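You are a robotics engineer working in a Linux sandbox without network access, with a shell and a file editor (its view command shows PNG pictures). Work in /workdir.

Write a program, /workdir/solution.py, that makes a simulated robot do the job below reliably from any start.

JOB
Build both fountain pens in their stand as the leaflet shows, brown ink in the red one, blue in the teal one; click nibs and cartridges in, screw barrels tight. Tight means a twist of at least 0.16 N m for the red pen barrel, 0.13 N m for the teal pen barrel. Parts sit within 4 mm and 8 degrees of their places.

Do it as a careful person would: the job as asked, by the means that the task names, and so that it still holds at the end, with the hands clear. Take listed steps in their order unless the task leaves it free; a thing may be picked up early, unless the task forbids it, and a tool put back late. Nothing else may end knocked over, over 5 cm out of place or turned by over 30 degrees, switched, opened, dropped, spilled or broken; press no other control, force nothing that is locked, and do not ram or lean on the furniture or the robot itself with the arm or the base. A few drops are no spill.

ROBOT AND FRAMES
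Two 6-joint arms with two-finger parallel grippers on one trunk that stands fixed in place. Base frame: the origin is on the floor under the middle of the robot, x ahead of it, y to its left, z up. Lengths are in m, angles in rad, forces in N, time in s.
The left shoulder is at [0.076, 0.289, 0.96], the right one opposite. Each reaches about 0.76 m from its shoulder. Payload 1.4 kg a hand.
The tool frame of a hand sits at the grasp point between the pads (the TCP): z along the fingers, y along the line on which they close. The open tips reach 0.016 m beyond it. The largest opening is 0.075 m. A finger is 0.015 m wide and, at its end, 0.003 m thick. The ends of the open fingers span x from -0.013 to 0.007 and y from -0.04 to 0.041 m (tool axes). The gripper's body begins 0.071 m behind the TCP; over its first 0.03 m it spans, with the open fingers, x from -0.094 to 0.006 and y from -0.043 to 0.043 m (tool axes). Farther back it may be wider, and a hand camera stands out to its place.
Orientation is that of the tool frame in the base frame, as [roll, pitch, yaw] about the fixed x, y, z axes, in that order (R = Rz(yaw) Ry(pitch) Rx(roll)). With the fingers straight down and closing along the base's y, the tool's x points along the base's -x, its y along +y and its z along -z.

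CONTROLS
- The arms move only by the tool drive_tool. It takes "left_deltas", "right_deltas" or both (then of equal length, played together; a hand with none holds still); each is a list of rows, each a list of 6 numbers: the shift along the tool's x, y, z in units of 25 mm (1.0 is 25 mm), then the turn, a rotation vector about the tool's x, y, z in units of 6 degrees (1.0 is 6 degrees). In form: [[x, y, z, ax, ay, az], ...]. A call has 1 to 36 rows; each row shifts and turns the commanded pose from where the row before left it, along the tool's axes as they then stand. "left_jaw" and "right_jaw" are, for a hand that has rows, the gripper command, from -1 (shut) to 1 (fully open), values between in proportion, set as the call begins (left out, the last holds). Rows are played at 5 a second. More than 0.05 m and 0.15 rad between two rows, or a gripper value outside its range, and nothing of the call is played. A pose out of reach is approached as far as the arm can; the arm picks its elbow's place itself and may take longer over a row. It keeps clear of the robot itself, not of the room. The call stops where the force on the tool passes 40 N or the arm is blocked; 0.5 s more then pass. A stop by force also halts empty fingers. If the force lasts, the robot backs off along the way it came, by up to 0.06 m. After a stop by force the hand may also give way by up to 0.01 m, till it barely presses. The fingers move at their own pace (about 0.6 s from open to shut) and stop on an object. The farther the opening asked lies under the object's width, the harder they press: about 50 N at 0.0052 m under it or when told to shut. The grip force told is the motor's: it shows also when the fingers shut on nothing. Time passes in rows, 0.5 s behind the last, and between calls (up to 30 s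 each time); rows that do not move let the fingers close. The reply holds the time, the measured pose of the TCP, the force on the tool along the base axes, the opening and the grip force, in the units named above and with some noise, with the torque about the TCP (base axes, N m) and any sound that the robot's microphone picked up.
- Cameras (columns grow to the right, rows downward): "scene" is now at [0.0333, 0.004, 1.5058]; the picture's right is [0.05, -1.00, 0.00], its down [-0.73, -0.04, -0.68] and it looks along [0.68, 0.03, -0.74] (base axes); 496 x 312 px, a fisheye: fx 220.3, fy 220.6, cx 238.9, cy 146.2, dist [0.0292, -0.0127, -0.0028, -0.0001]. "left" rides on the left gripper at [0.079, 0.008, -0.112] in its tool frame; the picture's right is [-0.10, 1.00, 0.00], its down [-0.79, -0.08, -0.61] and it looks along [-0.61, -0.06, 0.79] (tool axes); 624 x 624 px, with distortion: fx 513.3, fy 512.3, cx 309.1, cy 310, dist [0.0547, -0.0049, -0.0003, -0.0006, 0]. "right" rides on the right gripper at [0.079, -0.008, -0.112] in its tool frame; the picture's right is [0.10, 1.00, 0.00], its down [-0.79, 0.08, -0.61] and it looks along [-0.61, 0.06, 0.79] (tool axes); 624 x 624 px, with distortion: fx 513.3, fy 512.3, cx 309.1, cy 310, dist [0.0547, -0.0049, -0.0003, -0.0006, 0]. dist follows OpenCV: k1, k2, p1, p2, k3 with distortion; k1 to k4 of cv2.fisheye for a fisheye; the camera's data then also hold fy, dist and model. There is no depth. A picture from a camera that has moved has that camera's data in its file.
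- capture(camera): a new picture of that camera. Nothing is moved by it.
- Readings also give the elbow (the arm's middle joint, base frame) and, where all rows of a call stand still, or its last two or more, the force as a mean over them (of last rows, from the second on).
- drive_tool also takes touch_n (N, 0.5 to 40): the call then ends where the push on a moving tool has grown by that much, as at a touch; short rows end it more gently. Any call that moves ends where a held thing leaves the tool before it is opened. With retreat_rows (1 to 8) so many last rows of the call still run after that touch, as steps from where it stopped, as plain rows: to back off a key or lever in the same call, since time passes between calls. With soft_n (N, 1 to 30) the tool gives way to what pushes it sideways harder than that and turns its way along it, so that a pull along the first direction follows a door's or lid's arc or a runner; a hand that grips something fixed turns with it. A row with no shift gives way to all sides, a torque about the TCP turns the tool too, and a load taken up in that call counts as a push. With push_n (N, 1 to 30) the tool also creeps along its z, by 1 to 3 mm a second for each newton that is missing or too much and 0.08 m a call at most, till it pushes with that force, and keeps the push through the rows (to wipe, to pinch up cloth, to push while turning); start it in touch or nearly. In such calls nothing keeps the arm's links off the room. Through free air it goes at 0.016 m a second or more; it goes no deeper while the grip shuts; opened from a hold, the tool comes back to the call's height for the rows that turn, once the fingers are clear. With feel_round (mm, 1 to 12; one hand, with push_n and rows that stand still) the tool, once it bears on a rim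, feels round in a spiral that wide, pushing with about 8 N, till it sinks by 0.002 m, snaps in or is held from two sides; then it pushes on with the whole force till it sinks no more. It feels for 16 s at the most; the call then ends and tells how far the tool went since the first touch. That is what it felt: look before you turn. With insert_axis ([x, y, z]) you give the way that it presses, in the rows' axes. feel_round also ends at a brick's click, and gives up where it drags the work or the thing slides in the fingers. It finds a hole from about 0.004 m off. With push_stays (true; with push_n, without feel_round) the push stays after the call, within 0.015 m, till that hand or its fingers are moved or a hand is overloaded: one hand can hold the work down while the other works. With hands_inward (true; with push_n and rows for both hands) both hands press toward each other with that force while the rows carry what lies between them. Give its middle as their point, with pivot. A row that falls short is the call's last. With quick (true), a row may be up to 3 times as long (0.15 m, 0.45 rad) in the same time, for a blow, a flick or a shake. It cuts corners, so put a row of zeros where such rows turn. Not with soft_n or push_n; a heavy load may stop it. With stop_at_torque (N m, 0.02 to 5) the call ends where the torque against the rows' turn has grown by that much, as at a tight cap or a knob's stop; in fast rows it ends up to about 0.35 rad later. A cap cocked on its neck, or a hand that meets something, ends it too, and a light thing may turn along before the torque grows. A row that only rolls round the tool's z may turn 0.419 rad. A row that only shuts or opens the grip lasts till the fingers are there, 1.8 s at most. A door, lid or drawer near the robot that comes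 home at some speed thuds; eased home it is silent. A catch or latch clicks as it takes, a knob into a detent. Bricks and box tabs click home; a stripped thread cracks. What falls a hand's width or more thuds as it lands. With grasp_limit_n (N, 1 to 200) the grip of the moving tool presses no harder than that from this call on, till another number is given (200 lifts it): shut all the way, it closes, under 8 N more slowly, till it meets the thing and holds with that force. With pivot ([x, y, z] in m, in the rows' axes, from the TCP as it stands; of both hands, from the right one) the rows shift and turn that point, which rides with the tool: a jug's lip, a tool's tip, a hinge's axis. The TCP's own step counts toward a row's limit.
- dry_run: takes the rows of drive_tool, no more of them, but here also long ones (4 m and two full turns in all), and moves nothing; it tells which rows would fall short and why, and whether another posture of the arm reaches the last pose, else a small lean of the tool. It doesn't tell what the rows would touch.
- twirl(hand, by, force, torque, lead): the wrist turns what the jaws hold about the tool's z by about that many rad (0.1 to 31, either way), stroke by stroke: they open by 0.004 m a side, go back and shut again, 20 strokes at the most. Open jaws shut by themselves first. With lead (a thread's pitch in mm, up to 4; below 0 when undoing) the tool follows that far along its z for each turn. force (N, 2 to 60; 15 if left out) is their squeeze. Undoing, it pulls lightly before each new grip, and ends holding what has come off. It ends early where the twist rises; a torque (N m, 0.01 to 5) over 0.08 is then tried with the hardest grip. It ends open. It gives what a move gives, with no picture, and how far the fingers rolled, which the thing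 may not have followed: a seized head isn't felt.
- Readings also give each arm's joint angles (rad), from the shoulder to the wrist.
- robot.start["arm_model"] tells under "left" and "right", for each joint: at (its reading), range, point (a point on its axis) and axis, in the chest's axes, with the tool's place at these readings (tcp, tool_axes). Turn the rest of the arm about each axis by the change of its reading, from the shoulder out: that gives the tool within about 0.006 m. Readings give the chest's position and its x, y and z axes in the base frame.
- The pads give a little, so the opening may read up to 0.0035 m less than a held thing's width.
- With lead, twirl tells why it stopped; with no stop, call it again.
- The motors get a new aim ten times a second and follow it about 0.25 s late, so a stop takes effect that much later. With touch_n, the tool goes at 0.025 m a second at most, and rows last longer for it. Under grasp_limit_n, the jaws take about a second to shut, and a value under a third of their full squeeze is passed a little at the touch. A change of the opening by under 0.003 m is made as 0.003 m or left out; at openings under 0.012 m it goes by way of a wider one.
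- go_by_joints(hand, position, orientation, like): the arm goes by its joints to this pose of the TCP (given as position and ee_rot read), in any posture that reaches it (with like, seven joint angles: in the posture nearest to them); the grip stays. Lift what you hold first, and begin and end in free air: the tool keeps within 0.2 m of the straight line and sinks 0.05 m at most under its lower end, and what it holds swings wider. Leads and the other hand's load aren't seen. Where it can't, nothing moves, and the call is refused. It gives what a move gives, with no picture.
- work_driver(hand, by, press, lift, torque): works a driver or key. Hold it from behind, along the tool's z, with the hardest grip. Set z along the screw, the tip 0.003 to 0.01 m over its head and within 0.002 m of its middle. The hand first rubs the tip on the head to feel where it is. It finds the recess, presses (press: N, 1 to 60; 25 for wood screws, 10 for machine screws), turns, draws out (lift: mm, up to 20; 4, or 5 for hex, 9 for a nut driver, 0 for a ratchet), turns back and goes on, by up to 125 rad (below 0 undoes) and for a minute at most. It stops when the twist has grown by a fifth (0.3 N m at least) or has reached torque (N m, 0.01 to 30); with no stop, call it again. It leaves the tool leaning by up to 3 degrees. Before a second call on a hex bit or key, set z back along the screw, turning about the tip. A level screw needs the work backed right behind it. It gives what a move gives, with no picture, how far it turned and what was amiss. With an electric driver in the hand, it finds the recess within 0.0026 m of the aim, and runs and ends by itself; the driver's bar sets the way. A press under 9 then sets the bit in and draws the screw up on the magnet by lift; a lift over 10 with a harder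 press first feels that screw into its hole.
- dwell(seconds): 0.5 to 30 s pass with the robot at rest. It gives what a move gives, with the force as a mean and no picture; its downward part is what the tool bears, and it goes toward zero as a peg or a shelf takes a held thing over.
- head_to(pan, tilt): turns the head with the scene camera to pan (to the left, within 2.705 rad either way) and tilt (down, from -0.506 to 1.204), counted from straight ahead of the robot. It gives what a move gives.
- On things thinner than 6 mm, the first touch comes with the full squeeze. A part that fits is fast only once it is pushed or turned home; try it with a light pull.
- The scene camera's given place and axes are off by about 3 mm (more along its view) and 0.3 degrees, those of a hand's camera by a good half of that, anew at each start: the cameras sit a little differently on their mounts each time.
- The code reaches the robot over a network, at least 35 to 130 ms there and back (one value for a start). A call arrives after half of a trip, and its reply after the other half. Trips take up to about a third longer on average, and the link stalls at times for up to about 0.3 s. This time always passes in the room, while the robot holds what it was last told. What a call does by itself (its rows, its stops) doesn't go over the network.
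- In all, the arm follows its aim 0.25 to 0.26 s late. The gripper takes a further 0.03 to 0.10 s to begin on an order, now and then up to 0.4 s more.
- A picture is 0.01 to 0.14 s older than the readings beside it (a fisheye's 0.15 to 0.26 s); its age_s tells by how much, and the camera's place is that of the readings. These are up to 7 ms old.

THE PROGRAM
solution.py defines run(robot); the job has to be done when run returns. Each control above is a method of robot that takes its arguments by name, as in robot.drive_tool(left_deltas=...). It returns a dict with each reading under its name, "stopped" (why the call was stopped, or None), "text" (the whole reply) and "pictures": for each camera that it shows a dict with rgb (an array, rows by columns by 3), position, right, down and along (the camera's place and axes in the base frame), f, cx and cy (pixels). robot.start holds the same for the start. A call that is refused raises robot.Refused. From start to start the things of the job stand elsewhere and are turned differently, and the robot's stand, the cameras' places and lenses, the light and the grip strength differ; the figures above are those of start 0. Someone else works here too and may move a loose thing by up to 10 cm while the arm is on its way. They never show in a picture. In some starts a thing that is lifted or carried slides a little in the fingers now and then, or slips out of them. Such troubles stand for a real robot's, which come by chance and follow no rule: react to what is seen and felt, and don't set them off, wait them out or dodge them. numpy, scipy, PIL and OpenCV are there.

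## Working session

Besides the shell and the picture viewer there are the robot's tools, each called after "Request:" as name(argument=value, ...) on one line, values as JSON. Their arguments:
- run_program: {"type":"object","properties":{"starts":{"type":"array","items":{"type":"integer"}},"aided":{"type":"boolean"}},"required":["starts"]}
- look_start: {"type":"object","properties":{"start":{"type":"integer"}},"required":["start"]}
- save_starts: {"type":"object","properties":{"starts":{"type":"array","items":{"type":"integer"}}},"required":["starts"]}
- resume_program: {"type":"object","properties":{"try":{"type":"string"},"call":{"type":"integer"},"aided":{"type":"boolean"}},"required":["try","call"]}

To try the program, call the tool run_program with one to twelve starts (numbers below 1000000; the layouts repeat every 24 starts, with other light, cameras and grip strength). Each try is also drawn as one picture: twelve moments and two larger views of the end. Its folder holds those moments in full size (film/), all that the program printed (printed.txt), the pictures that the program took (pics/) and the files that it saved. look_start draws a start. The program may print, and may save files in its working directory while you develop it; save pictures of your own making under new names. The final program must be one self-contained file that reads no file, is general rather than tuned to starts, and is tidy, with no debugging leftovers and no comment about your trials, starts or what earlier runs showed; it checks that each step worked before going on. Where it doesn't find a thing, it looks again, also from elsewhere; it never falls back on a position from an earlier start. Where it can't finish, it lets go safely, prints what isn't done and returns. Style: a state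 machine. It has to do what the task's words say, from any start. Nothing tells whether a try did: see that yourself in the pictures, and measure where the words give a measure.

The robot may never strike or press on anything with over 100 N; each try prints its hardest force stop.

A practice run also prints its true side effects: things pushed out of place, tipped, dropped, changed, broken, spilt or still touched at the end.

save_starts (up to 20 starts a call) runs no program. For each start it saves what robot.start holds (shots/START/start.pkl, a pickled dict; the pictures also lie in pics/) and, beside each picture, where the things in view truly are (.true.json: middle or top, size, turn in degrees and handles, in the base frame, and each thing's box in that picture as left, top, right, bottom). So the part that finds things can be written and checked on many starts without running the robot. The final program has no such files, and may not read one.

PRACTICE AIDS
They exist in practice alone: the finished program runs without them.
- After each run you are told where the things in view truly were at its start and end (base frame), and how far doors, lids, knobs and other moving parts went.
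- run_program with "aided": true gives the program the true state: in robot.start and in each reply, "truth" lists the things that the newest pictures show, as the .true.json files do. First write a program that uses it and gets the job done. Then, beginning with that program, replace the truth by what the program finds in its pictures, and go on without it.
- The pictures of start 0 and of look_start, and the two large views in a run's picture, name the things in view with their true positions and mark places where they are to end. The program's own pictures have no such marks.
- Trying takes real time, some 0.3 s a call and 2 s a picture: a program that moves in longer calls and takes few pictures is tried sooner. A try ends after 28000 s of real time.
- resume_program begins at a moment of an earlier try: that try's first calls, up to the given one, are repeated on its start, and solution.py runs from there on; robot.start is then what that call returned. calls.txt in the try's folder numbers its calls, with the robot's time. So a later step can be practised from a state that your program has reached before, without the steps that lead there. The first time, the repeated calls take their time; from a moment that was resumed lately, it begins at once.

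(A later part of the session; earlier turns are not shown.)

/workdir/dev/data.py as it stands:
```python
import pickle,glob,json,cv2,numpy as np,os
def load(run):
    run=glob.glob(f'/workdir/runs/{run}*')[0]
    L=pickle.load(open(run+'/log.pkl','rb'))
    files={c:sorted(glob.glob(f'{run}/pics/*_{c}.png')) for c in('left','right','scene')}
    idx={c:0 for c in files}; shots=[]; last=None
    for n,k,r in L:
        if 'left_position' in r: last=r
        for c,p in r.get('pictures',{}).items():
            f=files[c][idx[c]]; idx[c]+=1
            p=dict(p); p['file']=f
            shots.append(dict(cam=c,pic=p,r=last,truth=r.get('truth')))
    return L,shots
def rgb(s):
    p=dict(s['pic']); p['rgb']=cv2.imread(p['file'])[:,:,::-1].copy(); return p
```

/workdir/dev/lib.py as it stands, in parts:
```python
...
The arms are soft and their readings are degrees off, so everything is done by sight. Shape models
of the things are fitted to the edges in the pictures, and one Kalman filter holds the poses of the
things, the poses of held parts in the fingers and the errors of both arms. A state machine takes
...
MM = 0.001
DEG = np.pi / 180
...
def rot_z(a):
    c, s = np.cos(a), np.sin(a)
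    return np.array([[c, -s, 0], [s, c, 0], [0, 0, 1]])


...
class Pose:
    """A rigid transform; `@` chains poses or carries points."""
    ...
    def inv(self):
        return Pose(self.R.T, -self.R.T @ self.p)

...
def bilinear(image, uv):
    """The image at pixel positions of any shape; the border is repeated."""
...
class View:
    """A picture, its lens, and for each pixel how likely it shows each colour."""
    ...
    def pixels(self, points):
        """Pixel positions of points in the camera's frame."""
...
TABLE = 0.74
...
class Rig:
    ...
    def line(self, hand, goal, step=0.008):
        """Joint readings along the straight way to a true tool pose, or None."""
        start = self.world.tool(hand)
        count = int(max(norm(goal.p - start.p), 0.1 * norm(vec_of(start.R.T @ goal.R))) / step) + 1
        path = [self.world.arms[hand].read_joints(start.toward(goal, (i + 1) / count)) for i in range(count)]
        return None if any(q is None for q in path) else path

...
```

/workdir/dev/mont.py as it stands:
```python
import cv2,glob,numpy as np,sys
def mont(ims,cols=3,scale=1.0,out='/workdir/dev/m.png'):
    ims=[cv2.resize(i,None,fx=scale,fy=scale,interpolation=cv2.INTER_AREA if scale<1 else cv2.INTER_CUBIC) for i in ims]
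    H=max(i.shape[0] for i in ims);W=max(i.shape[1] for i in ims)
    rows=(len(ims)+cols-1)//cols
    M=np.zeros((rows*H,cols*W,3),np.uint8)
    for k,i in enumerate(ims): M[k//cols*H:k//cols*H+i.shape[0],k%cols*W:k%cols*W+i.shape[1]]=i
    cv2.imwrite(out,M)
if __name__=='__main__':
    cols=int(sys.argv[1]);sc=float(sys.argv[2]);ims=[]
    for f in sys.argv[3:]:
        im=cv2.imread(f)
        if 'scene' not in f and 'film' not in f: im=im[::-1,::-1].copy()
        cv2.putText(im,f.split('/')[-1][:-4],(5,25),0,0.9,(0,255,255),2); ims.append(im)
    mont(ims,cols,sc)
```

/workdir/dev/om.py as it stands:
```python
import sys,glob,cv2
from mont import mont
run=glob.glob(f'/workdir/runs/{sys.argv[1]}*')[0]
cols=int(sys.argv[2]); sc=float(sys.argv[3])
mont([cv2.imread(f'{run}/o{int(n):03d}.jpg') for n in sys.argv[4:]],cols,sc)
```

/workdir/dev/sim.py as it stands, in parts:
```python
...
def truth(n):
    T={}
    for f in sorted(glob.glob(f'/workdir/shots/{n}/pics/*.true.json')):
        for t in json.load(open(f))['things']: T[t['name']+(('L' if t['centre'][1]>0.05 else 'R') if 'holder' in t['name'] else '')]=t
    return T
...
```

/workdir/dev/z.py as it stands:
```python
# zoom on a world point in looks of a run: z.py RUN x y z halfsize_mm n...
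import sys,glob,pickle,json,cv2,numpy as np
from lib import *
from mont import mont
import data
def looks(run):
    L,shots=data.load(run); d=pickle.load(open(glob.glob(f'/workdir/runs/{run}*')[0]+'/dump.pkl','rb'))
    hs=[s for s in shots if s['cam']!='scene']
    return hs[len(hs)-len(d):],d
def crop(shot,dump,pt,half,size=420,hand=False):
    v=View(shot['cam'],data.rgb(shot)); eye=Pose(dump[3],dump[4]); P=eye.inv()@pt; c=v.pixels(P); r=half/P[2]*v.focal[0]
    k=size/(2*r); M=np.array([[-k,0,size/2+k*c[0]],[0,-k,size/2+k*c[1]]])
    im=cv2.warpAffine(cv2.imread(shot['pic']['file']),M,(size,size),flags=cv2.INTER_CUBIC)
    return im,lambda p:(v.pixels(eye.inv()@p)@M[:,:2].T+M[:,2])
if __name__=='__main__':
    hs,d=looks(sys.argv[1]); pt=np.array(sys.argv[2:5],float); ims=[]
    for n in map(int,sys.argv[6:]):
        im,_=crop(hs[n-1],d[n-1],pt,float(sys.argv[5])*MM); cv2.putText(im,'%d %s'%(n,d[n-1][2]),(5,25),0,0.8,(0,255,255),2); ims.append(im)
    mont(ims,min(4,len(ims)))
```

Request:
run_program(starts=[0,1,2,3,4,5,6,7,8,9,10,11], aided=true)

```text
start 0: the program ran to its end; ended at 20 s after 10 calls; force stops 0; side effects: none; picture: runs/016_start0/film.png
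truly, at the start (base frame, m): pen stand middle [0.574, 0.016, 0.756], turned -91.0 degrees; teal desk pen cap middle [0.527, -0.167, 0.794], turned -11.0 degrees; red nib section middle [0.477, -0.022, 0.748], turned -153.0 degrees; brown ink cartridge middle [0.478, -0.157, 0.793], turned -11.0 degrees; teal nib section middle [0.395, 0.001, 0.748], turned 10.0 degrees; blue ink cartridge middle [0.427, 0.225, 0.793], turned -23.0 degrees; teal pen barrel middle [0.576, -0.176, 0.823], turned -11.0 degrees; pen part holder middle [0.502, -0.162, 0.772], turned -11.0 degrees; pen part holder middle [0.45, 0.215, 0.772], turned -23.0 degrees; pen leaflet middle [0.724, 0.05, 0.873], turned -90.0 degrees
truly, at the end (base frame, m): pen stand middle [0.574, 0.016, 0.756], turned -91.0 degrees; red desk pen cap middle [0.473, 0.205, 0.794], turned -23.0 degrees; teal desk pen cap middle [0.527, -0.167, 0.794], turned -11.0 degrees; red nib section middle [0.477, -0.022, 0.748], turned -153.0 degrees; brown ink cartridge middle [0.478, -0.157, 0.793], turned -11.0 degrees; red pen barrel middle [0.519, 0.186, 0.823], turned -23.0 degrees; teal nib section middle [0.395, 0.001, 0.748], turned 10.0 degrees; blue ink cartridge middle [0.427, 0.225, 0.793], turned -23.0 degrees; teal pen barrel middle [0.576, -0.176, 0.823], turned -11.0 degrees; pen part holder middle [0.45, 0.215, 0.772], turned -23.0 degrees; pen part holder middle [0.502, -0.162, 0.772], turned -11.0 degrees
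True
True
[]
True
True

start 1: the program ran to its end; ended at 16 s after 10 calls; force stops 0; side effects: none; picture: runs/016_start1/film.png
truly, at the start (base frame, m): pen stand middle [0.508, 0.034, 0.756], turned 146.0 degrees; teal desk pen cap middle [0.544, -0.163, 0.794], turned -13.0 degrees; red nib section middle [0.61, -0.271, 0.748], turned -118.0 degrees; brown ink cartridge middle [0.495, -0.152, 0.793], turned -13.0 degrees; red pen barrel middle [0.618, 0.168, 0.823], turned -4.0 degrees; teal nib section middle [0.427, 0.184, 0.748], turned 74.0 degrees; teal pen barrel middle [0.593, -0.175, 0.823], turned -13.0 degrees; pen part holder middle [0.52, -0.157, 0.772], turned -13.0 degrees
truly, at the end (base frame, m): pen stand middle [0.508, 0.034, 0.756], turned 146.0 degrees; red desk pen cap middle [0.568, 0.171, 0.794], turned -4.0 degrees; teal desk pen cap middle [0.544, -0.163, 0.794], turned -13.0 degrees; red nib section middle [0.61, -0.271, 0.748], turned -118.0 degrees; brown ink cartridge middle [0.495, -0.152, 0.793], turned -13.0 degrees; red pen barrel middle [0.618, 0.168, 0.823], turned -4.0 degrees; teal nib section middle [0.427, 0.184, 0.748], turned 74.0 degrees; blue ink cartridge middle [0.519, 0.174, 0.793], turned -4.0 degrees; teal pen barrel middle [0.593, -0.175, 0.823], turned -13.0 degrees; pen part holder middle [0.52, -0.157, 0.772], turned -13.0 degrees; pen part holder middle [0.544, 0.173, 0.772], turned -4.0 degrees
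True
True
[]
True
True

start 2: the program ran to its end; ended at 14 s after 10 calls; force stops 0; side effects: none; picture: runs/016_start2/film.png
truly, at the start (base frame, m): pen stand middle [0.428, -0.063, 0.756], turned 155.0 degrees; red desk pen cap middle [0.488, 0.201, 0.794], turned -8.0 degrees; teal desk pen cap middle [0.472, -0.218, 0.794], turned -4.0 degrees; brown ink cartridge middle [0.422, -0.214, 0.793], turned -4.0 degrees; red pen barrel middle [0.538, 0.194, 0.823], turned -8.0 degrees; teal nib section middle [0.479, 0.107, 0.748], turned -48.0 degrees; blue ink cartridge middle [0.439, 0.208, 0.793], turned -8.0 degrees; teal pen barrel middle [0.521, -0.222, 0.823], turned -4.0 degrees; pen part holder middle [0.447, -0.216, 0.772], turned -4.0 degrees; pen part holder middle [0.463, 0.205, 0.772], turned -8.0 degrees
truly, at the end (base frame, m): pen stand middle [0.428, -0.063, 0.756], turned 155.0 degrees; red desk pen cap middle [0.488, 0.201, 0.794], turned -8.0 degrees; teal desk pen cap middle [0.472, -0.218, 0.794], turned -4.0 degrees; red nib section middle [0.383, 0.062, 0.748], turned -57.0 degrees; brown ink cartridge middle [0.422, -0.214, 0.793], turned -4.0 degrees; red pen barrel middle [0.538, 0.194, 0.823], turned -8.0 degrees; teal nib section middle [0.479, 0.107, 0.748], turned -48.0 degrees; blue ink cartridge middle [0.439, 0.208, 0.793], turned -8.0 degrees; teal pen barrel middle [0.521, -0.222, 0.823], turned -4.0 degrees; pen part holder middle [0.447, -0.216, 0.772], turned -4.0 degrees; pen part holder middle [0.463, 0.205, 0.772], turned -8.0 degrees
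True
True
[]
True
True

start 3: the program ran to its end; ended at 21 s after 10 calls; force stops 0; side effects: none; picture: runs/016_start3/film.png
truly, at the start (base frame, m): pen stand middle [0.38, 0.07, 0.756], turned -37.0 degrees; red desk pen cap middle [0.369, 0.207, 0.794], turned -2.0 degrees; teal desk pen cap middle [0.376, -0.172, 0.794], turned 6.0 degrees; red nib section middle [0.492, -0.282, 0.748], turned -32.0 degrees; brown ink cartridge middle [0.327, -0.177, 0.793], turned 6.0 degrees; red pen barrel middle [0.419, 0.206, 0.823], turned -2.0 degrees; teal nib section middle [0.426, -0.082, 0.748], turned -70.0 degrees; blue ink cartridge middle [0.319, 0.209, 0.793], turned -2.0 degrees; teal pen barrel middle [0.426, -0.166, 0.823], turned 6.0 degrees; pen part holder middle [0.352, -0.175, 0.772], turned 6.0 degrees; pen part holder middle [0.344, 0.208, 0.772], turned -2.0 degrees; pen leaflet middle [0.604, 0.02, 0.873], turned -89.0 degrees
truly, at the end (base frame, m): pen stand middle [0.38, 0.07, 0.756], turned -37.0 degrees; red desk pen cap middle [0.369, 0.207, 0.794], turned -2.0 degrees; teal desk pen cap middle [0.376, -0.172, 0.794], turned 6.0 degrees; red nib section middle [0.492, -0.282, 0.748], turned -32.0 degrees; brown ink cartridge middle [0.327, -0.177, 0.793], turned 6.0 degrees; red pen barrel middle [0.419, 0.206, 0.823], turned -2.0 degrees; teal nib section middle [0.426, -0.082, 0.748], turned -70.0 degrees; blue ink cartridge middle [0.319, 0.209, 0.793], turned -2.0 degrees; teal pen barrel middle [0.426, -0.166, 0.823], turned 6.0 degrees; pen part holder middle [0.344, 0.208, 0.772], turned -2.0 degrees; pen part holder middle [0.352, -0.175, 0.772], turned 6.0 degrees
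True
True
[]
True
True

start 4: the program ran to its end; ended at 20 s after 10 calls; force stops 0; side effects: none; picture: runs/016_start4/film.png
truly, at the start (base frame, m): pen stand middle [0.464, 0.006, 0.756], turned 178.0 degrees; teal desk pen cap middle [0.479, -0.114, 0.794], turned 15.0 degrees; red nib section middle [0.519, 0.118, 0.748], turned -18.0 degrees; brown ink cartridge middle [0.43, -0.127, 0.793], turned 15.0 degrees; red pen barrel middle [0.565, 0.259, 0.823], turned 6.0 degrees; teal nib section middle [0.432, 0.144, 0.748], turned -127.0 degrees; teal pen barrel middle [0.527, -0.1, 0.823], turned 15.0 degrees; pen part holder middle [0.49, 0.252, 0.772], turned 6.0 degrees; pen part holder middle [0.455, -0.12, 0.772], turned 15.0 degrees; pen leaflet middle [0.715, -0.003, 0.873], turned -87.0 degrees
truly, at the end (base frame, m): pen stand middle [0.464, 0.006, 0.756], turned 178.0 degrees; red desk pen cap middle [0.515, 0.254, 0.794], turned 6.0 degrees; teal desk pen cap middle [0.479, -0.114, 0.794], turned 15.0 degrees; red nib section middle [0.519, 0.118, 0.748], turned -18.0 degrees; brown ink cartridge middle [0.43, -0.127, 0.793], turned 15.0 degrees; red pen barrel middle [0.565, 0.259, 0.823], turned 6.0 degrees; teal nib section middle [0.432, 0.144, 0.748], turned -127.0 degrees; blue ink cartridge middle [0.465, 0.249, 0.793], turned 6.0 degrees; teal pen barrel middle [0.527, -0.1, 0.823], turned 15.0 degrees; pen part holder middle [0.49, 0.252, 0.772], turned 6.0 degrees; pen part holder middle [0.455, -0.12, 0.772], turned 15.0 degrees
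True
True
[]
True
True

start 5: the program ran to its end; ended at 15 s after 10 calls; force stops 0; side effects: none; picture: runs/016_start5/film.png
truly, at the start (base frame, m): pen stand middle [0.492, -0.068, 0.756], turned 176.0 degrees; red desk pen cap middle [0.504, 0.22, 0.794], turned -10.0 degrees; teal desk pen cap middle [0.524, -0.202, 0.794], turned -10.0 degrees; red nib section middle [0.565, 0.127, 0.748], turned 31.0 degrees; brown ink cartridge middle [0.475, -0.194, 0.793], turned -10.0 degrees; red pen barrel middle [0.553, 0.211, 0.823], turned -10.0 degrees; teal nib section middle [0.584, 0.034, 0.748], turned -73.0 degrees; blue ink cartridge middle [0.454, 0.228, 0.793], turned -10.0 degrees; teal pen barrel middle [0.574, -0.21, 0.823], turned -10.0 degrees; pen part holder middle [0.5, -0.198, 0.772], turned -10.0 degrees; pen part holder middle [0.479, 0.224, 0.772], turned -10.0 degrees
truly, at the end (base frame, m): pen stand middle [0.492, -0.068, 0.756], turned 176.0 degrees; red desk pen cap middle [0.504, 0.22, 0.794], turned -10.0 degrees; teal desk pen cap middle [0.524, -0.202, 0.794], turned -10.0 degrees; red nib section middle [0.565, 0.127, 0.748], turned 31.0 degrees; brown ink cartridge middle [0.475, -0.194, 0.793], turned -10.0 degrees; red pen barrel middle [0.553, 0.211, 0.823], turned -10.0 degrees; teal nib section middle [0.584, 0.034, 0.748], turned -73.0 degrees; blue ink cartridge middle [0.454, 0.228, 0.793], turned -10.0 degrees; teal pen barrel middle [0.574, -0.21, 0.823], turned -10.0 degrees; pen part holder middle [0.479, 0.224, 0.772], turned -10.0 degrees; pen part holder middle [0.5, -0.198, 0.772], turned -10.0 degrees
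True
True
[]
True
True

start 6: the program ran to its end; ended at 20 s after 10 calls; force stops 0; side effects: none; picture: runs/016_start6/film.png
truly, at the start (base frame, m): pen stand middle [0.434, 0.026, 0.756], turned -172.0 degrees; red desk pen cap middle [0.46, 0.222, 0.794], turned 1.0 degrees; teal desk pen cap middle [0.447, -0.215, 0.794], turned -6.0 degrees; red nib section middle [0.4, -0.077, 0.748], turned 94.0 degrees; brown ink cartridge middle [0.397, -0.21, 0.793], turned -6.0 degrees; teal nib section middle [0.443, 0.135, 0.748], turned 156.0 degrees; blue ink cartridge middle [0.41, 0.221, 0.793], turned 1.0 degrees; teal pen barrel middle [0.496, -0.22, 0.823], turned -6.0 degrees; pen part holder middle [0.435, 0.221, 0.772], turned 1.0 degrees; pen part holder middle [0.422, -0.212, 0.772], turned -6.0 degrees; pen leaflet middle [0.662, 0.023, 0.873], turned -95.0 degrees
truly, at the end (base frame, m): pen stand middle [0.434, 0.026, 0.756], turned -172.0 degrees; red desk pen cap middle [0.46, 0.222, 0.794], turned 1.0 degrees; teal desk pen cap middle [0.447, -0.215, 0.794], turned -6.0 degrees; red nib section middle [0.4, -0.077, 0.748], turned 94.0 degrees; brown ink cartridge middle [0.397, -0.21, 0.793], turned -6.0 degrees; red pen barrel middle [0.51, 0.223, 0.823], turned 1.0 degrees; teal nib section middle [0.443, 0.135, 0.748], turned 156.0 degrees; blue ink cartridge middle [0.41, 0.221, 0.793], turned 1.0 degrees; teal pen barrel middle [0.496, -0.22, 0.823], turned -6.0 degrees; pen part holder middle [0.435, 0.221, 0.772], turned 1.0 degrees; pen part holder middle [0.422, -0.212, 0.772], turned -6.0 degrees
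True
True
[]
True
True

start 7: the program ran to its end; ended at 16 s after 10 calls; force stops 0; side effects: none; picture: runs/016_start7/film.png
truly, at the start (base frame, m): pen stand middle [0.455, 0.096, 0.756], turned -27.0 degrees; red desk pen cap middle [0.425, 0.224, 0.794], turned 1.0 degrees; teal desk pen cap middle [0.45, -0.153, 0.794], turned -11.0 degrees; red nib section middle [0.406, -0.009, 0.748], turned 126.0 degrees; brown ink cartridge middle [0.401, -0.143, 0.793], turned -11.0 degrees; red pen barrel middle [0.475, 0.225, 0.823], turned 1.0 degrees; teal nib section middle [0.533, 0.308, 0.748], turned 90.0 degrees; teal pen barrel middle [0.499, -0.162, 0.823], turned -11.0 degrees; pen part holder middle [0.426, -0.148, 0.772], turned -11.0 degrees; pen part holder middle [0.4, 0.223, 0.772], turned 1.0 degrees; pen leaflet middle [0.674, 0.078, 0.873], turned -90.0 degrees
truly, at the end (base frame, m): pen stand middle [0.455, 0.096, 0.756], turned -27.0 degrees; red desk pen cap middle [0.425, 0.224, 0.794], turned 1.0 degrees; teal desk pen cap middle [0.45, -0.153, 0.794], turned -11.0 degrees; red nib section middle [0.406, -0.009, 0.748], turned 126.0 degrees; brown ink cartridge middle [0.401, -0.143, 0.793], turned -11.0 degrees; red pen barrel middle [0.475, 0.225, 0.823], turned 1.0 degrees; teal nib section middle [0.533, 0.308, 0.748], turned 90.0 degrees; blue ink cartridge middle [0.375, 0.223, 0.793], turned 1.0 degrees; teal pen barrel middle [0.499, -0.162, 0.823], turned -11.0 degrees; pen part holder middle [0.4, 0.223, 0.772], turned 1.0 degrees; pen part holder middle [0.426, -0.148, 0.772], turned -11.0 degrees
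True
True
[]
True
True

start 8: the program ran to its end; ended at 16 s after 10 calls; force stops 0; side effects: none; picture: runs/016_start8/film.png
truly, at the start (base frame, m): pen stand middle [0.446, 0.04, 0.756], turned 136.0 degrees; red desk pen cap middle [0.438, 0.226, 0.794], turned 6.0 degrees; teal desk pen cap middle [0.47, -0.173, 0.794], turned 3.0 degrees; red nib section middle [0.458, -0.257, 0.748], turned -102.0 degrees; brown ink cartridge middle [0.42, -0.176, 0.793], turned 3.0 degrees; red pen barrel middle [0.488, 0.231, 0.823], turned 6.0 degrees; teal nib section middle [0.321, -0.089, 0.748], turned -120.0 degrees; blue ink cartridge middle [0.388, 0.22, 0.793], turned 6.0 degrees; teal pen barrel middle [0.52, -0.171, 0.823], turned 3.0 degrees; pen part holder middle [0.445, -0.175, 0.772], turned 3.0 degrees; pen part holder middle [0.413, 0.223, 0.772], turned 6.0 degrees
truly, at the end (base frame, m): pen stand middle [0.446, 0.04, 0.756], turned 136.0 degrees; red desk pen cap middle [0.438, 0.226, 0.794], turned 6.0 degrees; teal desk pen cap middle [0.47, -0.173, 0.794], turned 3.0 degrees; red nib section middle [0.458, -0.257, 0.748], turned -102.0 degrees; brown ink cartridge middle [0.42, -0.176, 0.793], turned 3.0 degrees; red pen barrel middle [0.488, 0.231, 0.823], turned 6.0 degrees; teal nib section middle [0.321, -0.089, 0.748], turned -120.0 degrees; blue ink cartridge middle [0.388, 0.22, 0.793], turned 6.0 degrees; teal pen barrel middle [0.52, -0.171, 0.823], turned 3.0 degrees; pen part holder middle [0.413, 0.223, 0.772], turned 6.0 degrees; pen part holder middle [0.445, -0.175, 0.772], turned 3.0 degrees
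True
True
[]
True
True

start 9: the program ran to its end; ended at 17 s after 10 calls; force stops 0; side effects: none; picture: runs/016_start9/film.png
truly, at the start (base frame, m): pen stand middle [0.445, 0.063, 0.756], turned 30.0 degrees; teal desk pen cap middle [0.418, -0.127, 0.794], turned -2.0 degrees; red nib section middle [0.366, 0.192, 0.748], turned 125.0 degrees; brown ink cartridge middle [0.368, -0.126, 0.793], turned -2.0 degrees; red pen barrel middle [0.512, 0.29, 0.823], turned -2.0 degrees; teal nib section middle [0.352, 0.371, 0.748], turned 150.0 degrees; blue ink cartridge middle [0.412, 0.293, 0.793], turned -2.0 degrees; teal pen barrel middle [0.468, -0.129, 0.823], turned -2.0 degrees; pen part holder middle [0.393, -0.126, 0.772], turned -2.0 degrees; pen part holder middle [0.437, 0.292, 0.772], turned -2.0 degrees
truly, at the end (base frame, m): pen stand middle [0.445, 0.063, 0.756], turned 30.0 degrees; red desk pen cap middle [0.462, 0.291, 0.794], turned -2.0 degrees; teal desk pen cap middle [0.418, -0.127, 0.794], turned -2.0 degrees; red nib section middle [0.366, 0.192, 0.748], turned 125.0 degrees; brown ink cartridge middle [0.368, -0.126, 0.793], turned -2.0 degrees; red pen barrel middle [0.512, 0.29, 0.823], turned -2.0 degrees; teal nib section middle [0.352, 0.371, 0.748], turned 150.0 degrees; blue ink cartridge middle [0.412, 0.293, 0.793], turned -2.0 degrees; teal pen barrel middle [0.468, -0.129, 0.823], turned -2.0 degrees; pen part holder middle [0.437, 0.292, 0.772], turned -2.0 degrees; pen part holder middle [0.393, -0.126, 0.772], turned -2.0 degrees
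True
True
[]
True
True

start 10: the program ran to its end; ended at 13 s after 10 calls; force stops 0; side effects: none; picture: runs/016_start10/film.png
truly, at the start (base frame, m): pen stand middle [0.532, 0.01, 0.756], turned -83.0 degrees; teal desk pen cap middle [0.538, -0.129, 0.794], turned -2.0 degrees; red pen barrel middle [0.537, 0.273, 0.823], turned 21.0 degrees; teal nib section middle [0.425, 0.121, 0.748], turned -103.0 degrees; blue ink cartridge middle [0.444, 0.237, 0.793], turned 21.0 degrees; teal pen barrel middle [0.588, -0.131, 0.823], turned -2.0 degrees; pen part holder middle [0.467, 0.246, 0.772], turned 21.0 degrees
truly, at the end (base frame, m): pen stand middle [0.532, 0.01, 0.756], turned -83.0 degrees; red desk pen cap middle [0.49, 0.255, 0.794], turned 21.0 degrees; teal desk pen cap middle [0.538, -0.129, 0.794], turned -2.0 degrees; red nib section middle [0.652, -0.192, 0.748], turned -24.0 degrees; brown ink cartridge middle [0.488, -0.128, 0.793], turned -2.0 degrees; red pen barrel middle [0.537, 0.273, 0.823], turned 21.0 degrees; teal nib section middle [0.425, 0.121, 0.748], turned -103.0 degrees; blue ink cartridge middle [0.444, 0.237, 0.793], turned 21.0 degrees; teal pen barrel middle [0.588, -0.131, 0.823], turned -2.0 degrees; pen part holder middle [0.467, 0.246, 0.772], turned 21.0 degrees; pen part holder middle [0.513, -0.128, 0.772], turned -2.0 degrees
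True
True
[]
True
True

start 11: the program ran to its end; ended at 16 s after 10 calls; force stops 0; side effects: none; picture: runs/016_start11/film.png
truly, at the start (base frame, m): pen stand middle [0.578, 0.021, 0.756], turned 47.0 degrees; teal desk pen cap middle [0.441, -0.101, 0.794], turned -43.0 degrees; red nib section middle [0.494, 0.112, 0.748], turned 128.0 degrees; brown ink cartridge middle [0.405, -0.066, 0.793], turned -43.0 degrees; red pen barrel middle [0.72, 0.168, 0.823], turned -25.0 degrees; teal nib section middle [0.446, 0.007, 0.748], turned 16.0 degrees; teal pen barrel middle [0.478, -0.135, 0.823], turned -43.0 degrees; pen part holder middle [0.423, -0.084, 0.772], turned -43.0 degrees
truly, at the end (base frame, m): pen stand middle [0.578, 0.021, 0.756], turned 47.0 degrees; red desk pen cap middle [0.674, 0.189, 0.794], turned -25.0 degrees; teal desk pen cap middle [0.441, -0.101, 0.794], turned -43.0 degrees; red nib section middle [0.494, 0.112, 0.748], turned 128.0 degrees; brown ink cartridge middle [0.405, -0.066, 0.793], turned -43.0 degrees; red pen barrel middle [0.72, 0.168, 0.823], turned -25.0 degrees; teal nib section middle [0.446, 0.007, 0.748], turned 16.0 degrees; blue ink cartridge middle [0.629, 0.211, 0.793], turned -25.0 degrees; teal pen barrel middle [0.478, -0.135, 0.823], turned -43.0 degrees; pen part holder middle [0.423, -0.084, 0.772], turned -43.0 degrees
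True
True
[]
True
True
```

```bash
cd /workdir/dev; export OMP_NUM_THREADS=1; ls ../runs/016_start0 ../runs/016_start0/pics; cat > t.py <<'E'
import cv2,glob
from mont import mont
ims=[]
for n in range(12):
    f=sorted(glob.glob(f'/workdir/runs/016_start{n}/pics/*_scene.png'))
    ims.append(cv2.imread(f[-2])[10:230,110:370])
mont(ims,4,1.7)
E
python3 t.py
```

```text
../runs/016_start0:
calls.txt
film
film.png
log.pkl
pics
printed.txt
solution.py

../runs/016_start0/pics:
000_left.json
000_left.png
000_right.json
000_right.png
000_scene.json
000_scene.png
006_scene.json
006_scene.png
008_left.json
008_left.png
011_right.json
011_right.png
013_scene.json
013_scene.png
```

View /workdir/dev/m.png

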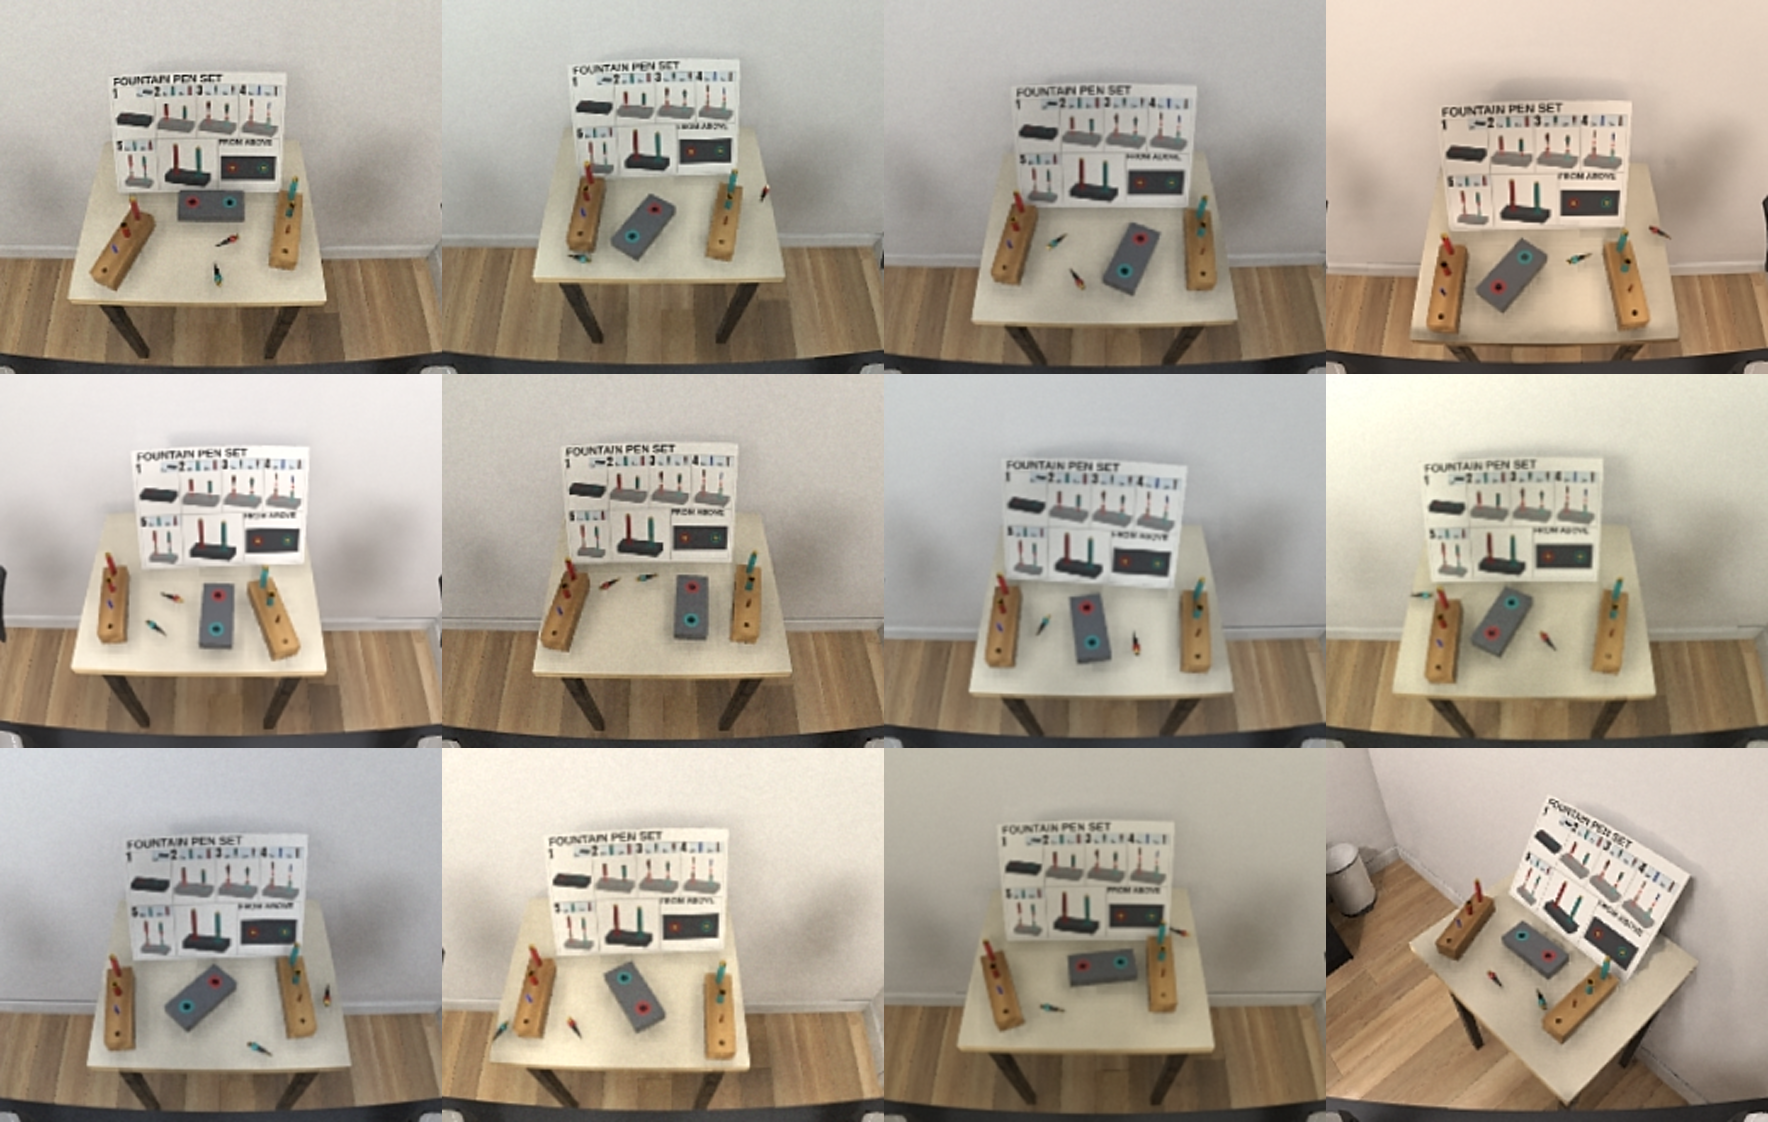

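```bash
cd /workdir/dev; export OMP_NUM_THREADS=1
cat > t.py <<'E'
import cv2,glob,json,pickle
from lib import *
import data
from mont import mont
acc=[]
for n in range(12):
    L,shots=data.load(f'016_start{n}/'[:-1]+'') if False else (None,None)
    run=f'/workdir/runs/016_start{n}'
    L=pickle.load(open(run+'/log.pkl','rb'))
    T={}
    for _,_,r in L:
        for t in r.get('truth',[]): T[t['name']]=t
    for f in glob.glob(f'/workdir/shots/{n}/pics/*.true.json'):
        for t in json.load(open(f))['things']: T.setdefault(t['name'],t)
    if 'pen leaflet' not in T: print(n,'none'); continue
    t=T['pen leaflet']; print(n,t)
    p=[r['pictures']['scene'] for _,_,r in L if 'scene' in r.get('pictures',{})][1]
    p=dict(p,rgb=cv2.imread(run+'/pics/006_scene.png')[:,:,::-1].copy())
    v=View('scene',p)
    P=Pose(rot_z((t['yaw']+90)*DEG),t['centre'][:2]+[TABLE])
    u,w=np.meshgrid(np.arange(-240,240)*MM,np.arange(330,-30,-1)*MM)
    pts=np.dstack([-.0965+w*.5,-u,w*.866])
    acc.append(bilinear(v.image,v.pixels(v.given.inv()@(P@pts)))[:,:,::-1])
m=np.mean(acc,0).astype(np.uint8).copy()
m=cv2.resize(m,None,fx=2,fy=2)
for k in range(-200,201,50): cv2.line(m,(2*(k+240),0),(2*(k+240),720),(0,0,255),1); cv2.putText(m,str(k),(2*(k+240),15),0,.5,(0,0,255))
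for k in range(0,301,50): cv2.line(m,(0,2*(330-k)),(960,2*(330-k)),(0,0,255),1); cv2.putText(m,str(k),(0,2*(330-k)),0,.5,(0,0,255))
cv2.imwrite('m.png',m)
E
python3 t.py
```

```text
0 {'name': 'pen leaflet', 'centre': [0.724, 0.05, 0.873], 'size': [0.42, 0.193, 0.265], 'yaw': -90.0, 'tilt': 0, 'foot_top_z': [0.74, 1.005]}
1 none
2 none
3 {'name': 'pen leaflet', 'centre': [0.604, 0.02, 0.873], 'size': [0.42, 0.193, 0.265], 'yaw': -89.0, 'tilt': 0, 'foot_top_z': [0.74, 1.005]}
4 {'name': 'pen leaflet', 'centre': [0.715, -0.003, 0.873], 'size': [0.42, 0.193, 0.265], 'yaw': -87.0, 'tilt': 0, 'foot_top_z': [0.74, 1.005]}
5 none
6 {'name': 'pen leaflet', 'centre': [0.662, 0.023, 0.873], 'size': [0.42, 0.193, 0.265], 'yaw': -95.0, 'tilt': 0, 'foot_top_z': [0.74, 1.005]}
7 {'name': 'pen leaflet', 'centre': [0.674, 0.078, 0.873], 'size': [0.42, 0.193, 0.265], 'yaw': -90.0, 'tilt': 0, 'foot_top_z': [0.74, 1.005]}[ WARN:0@0.349] global loadsave.cpp:275 findDecoder imread_('/workdir/runs/016_start7/pics/006_scene.png'): can't open/read file: check file path/integrity
Traceback (most recent call last):
  File "/workdir/dev/t.py", line 18, in <module>
    p=dict(p,rgb=cv2.imread(run+'/pics/006_scene.png')[:,:,::-1].copy())
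                 ~~~~~~~~~~~~~~~~~~~~~~~~~~~~~~~~~~~~~^^^^^^^^^^
TypeError: 'NoneType' object is not subscriptable
```

View /workdir/dev/m.png

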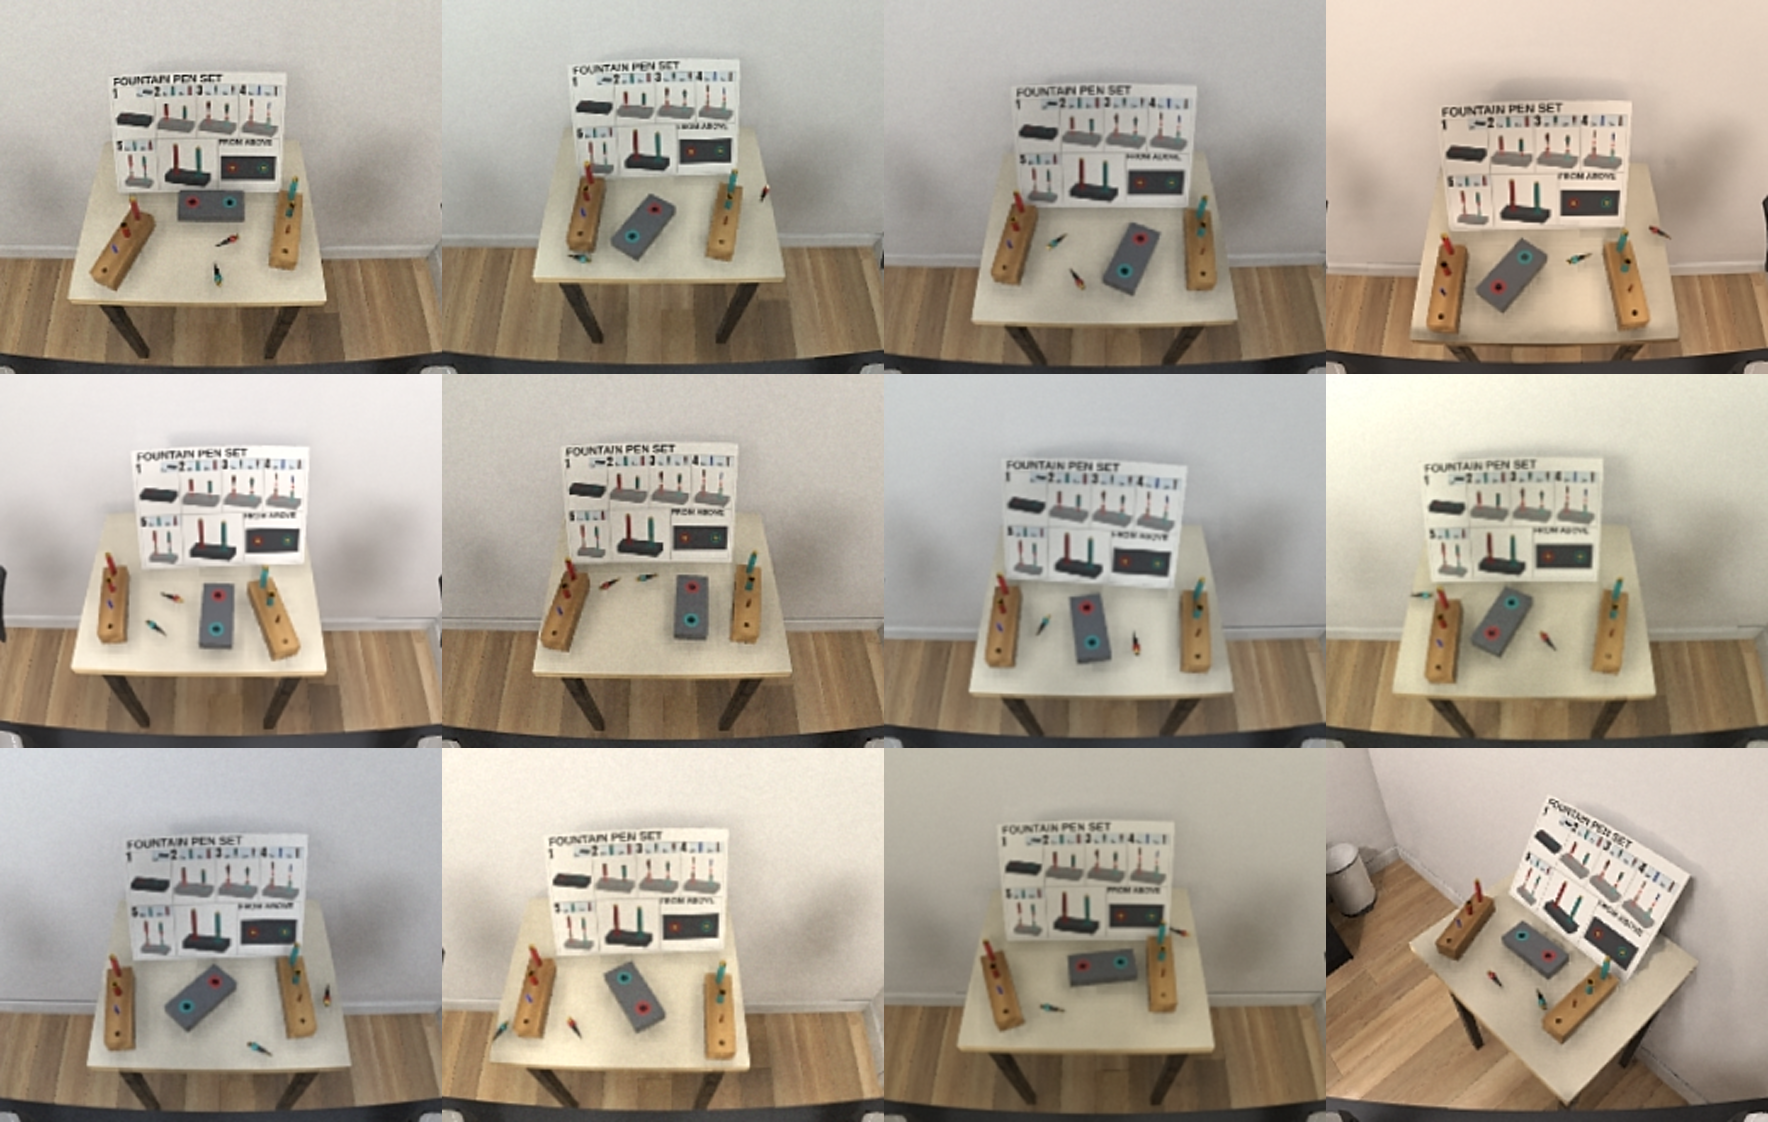

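```bash
cd /workdir/dev; export OMP_NUM_THREADS=1; sed -i "s#glob.glob(f'/workdir/runs/{run}\*')\[0\]#sorted(glob.glob(f'/workdir/runs/{run}*'),key=len)[0]#" data.py om.py z.py
cat > d16.py <<'E'
import cv2,glob,json,pickle
from lib import *
import data
np.set_printoptions(precision=3,suppress=True,linewidth=170)
def get(n,run='016'):
    L,shots=data.load(f'{run}_start{n}'); T={}
    def add(t): T.setdefault(t['name']+(('L' if t['centre'][1]>0.05 else 'R') if 'holder' in t['name'] else ''),t)
    for _,_,r in L:
        for t in r.get('truth',[]): add(t)
    for f in glob.glob(f'/workdir/shots/{n}/pics/*.true.json'):
        for t in json.load(open(f))['things']: add(t)
    return L,shots,T
def tpose(t,extra=0): return Pose(rot_z((t['yaw']+extra)*DEG),t['centre'][:2]+[TABLE])
E
cat > t.py <<'E'
from d16 import *
acc=[]
for n in range(12):
    L,shots,T=get(n)
    if 'pen leaflet' not in T: continue
    v=View('scene',data.rgb([s for s in shots if s['cam']=='scene'][1]))
    P=tpose(T['pen leaflet'],90)
    u,w=np.meshgrid(np.arange(-240,240)*MM,np.arange(330,-30,-1)*MM)
    pts=np.dstack([-.0965+w*.5,-u,w*.866])
    acc.append(bilinear(v.image,v.pixels(v.given.inv()@(P@pts)))[:,:,::-1])
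print(len(acc))
m=np.mean(acc,0).astype(np.uint8).copy()
m=cv2.resize(m,None,fx=2,fy=2)
for k in range(-200,201,50): cv2.line(m,(2*(k+240),0),(2*(k+240),720),(0,0,255),1); cv2.putText(m,str(k),(2*(k+240),15),0,.5,(0,0,255))
for k in range(0,301,50): cv2.line(m,(0,2*(330-k)),(960,2*(330-k)),(0,0,255),1); cv2.putText(m,str(k),(0,2*(330-k)),0,.5,(0,0,255))
cv2.imwrite('m.png',m)
E
python3 t.py
```

```text
5
```

View /workdir/dev/m.png

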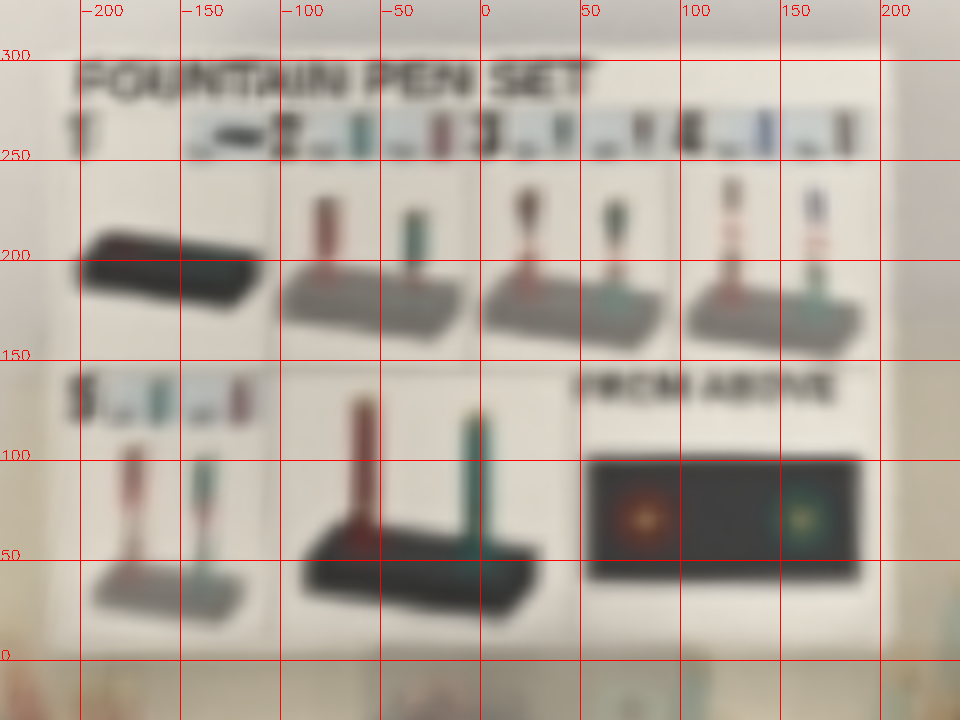

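```bash
cd /workdir/dev; export OMP_NUM_THREADS=1; ls -l --time-style=full-iso ../runs/016_start*/printed.txt | awk '{print $7,$9}'; python3 - <<'E'
import pickle,glob
for r in ('009','011','012','013'):
    L=pickle.load(open(glob.glob(f'/workdir/runs/{r}*')[0]+'/log.pkl','rb'))
    print(r,[(i,x[2].get('heard')) for i,x in enumerate(L) if x[2].get('heard')], len(L), L[0][2]['t'],L[-1][2].get('t'))
E
grep -n "heard\|snap" ../runs/013_start21/calls.txt | head; tail -3 ../runs/013_start21/calls.txt | cut -c1-200; cat two3.py
```

```text
22:52:02.682119361 ../runs/016_start0/printed.txt
22:51:08.546117077 ../runs/016_start1/printed.txt
22:51:32.398118083 ../runs/016_start10/printed.txt
22:51:08.258117065 ../runs/016_start11/printed.txt
22:51:30.762118014 ../runs/016_start2/printed.txt
22:52:00.898119286 ../runs/016_start3/printed.txt
22:52:02.338119346 ../runs/016_start4/printed.txt
22:51:57.338119135 ../runs/016_start5/printed.txt
22:51:09.290117109 ../runs/016_start6/printed.txt
22:51:07.814117047 ../runs/016_start7/printed.txt
22:51:33.510118130 ../runs/016_start8/printed.txt
22:51:35.958118234 ../runs/016_start9/printed.txt
009 [] 160 0.0 218.6
011 [] 100 218.6 378.4
012 [(86, 'snap')] 100 378.6 527.8
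013 [] 90 527.8 698.7
444 692.2 s drive_tool
445 692.2 s capture
446 698.7 s drive_tool
from two2 import *
import sys
C=np.load('pair.npy')
def runs(ok):
    best=(0,0)
    for s in range(36):
        n=0
        while n<36 and ok[(s+n)%36]: n+=1
        best=max(best,(n,s))
    return best
out={}
for n in range(24):
    w,P,T=world(n,ALL)
    for c in(RED,TEAL):
        cap=P['cap',c]; pose=w.pose(cap); pose=Pose(p=pose.p); res=[]
        H={};U={}
        for h in HANDS:
            room=Room(w,h,w.family(cap),True)
            H[h]=rate_poses(room,[[HG(h,t,s,z).tool(pose)] for t,z in HT for s in SP],.026,[],need=4*MM).reshape(len(HT),36)>0
            U[h]=rate_poses(room,[[TG(h,b[0],s,*b[1:]).tool(pose)] for b in TT for s in SP],.026,[],need=6*MM).reshape(len(TT),36)>0
        out[n,c]=(H,U)
        for h in HANDS:
            o=OTHER[h]
            for i,s in zip(*np.nonzero(H[h])):
                for j in range(len(TT)):
                    ok=U[o][j]&np.roll(C[i,j]>0.006,s)
                    if ok.sum()>=2:
                        k,s0=runs(ok); res.append(((k-1)*10,h[0],HT[i],int(wrap(SP[s]*DEG)/DEG),TT[j][0],int(wrap(SP[s0]*DEG)/DEG)))
        res.sort(key=lambda r:-r[0])
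        pos=[r for r in res if r[2][0]>0][:1]; neg=[r for r in res if r[2][0]<0][:1]
        print(n,c,pose.p[:2].round(2),len(res),pos,neg); sys.stdout.flush()
pickle.dump(out,open('two3.pkl','wb'))
```

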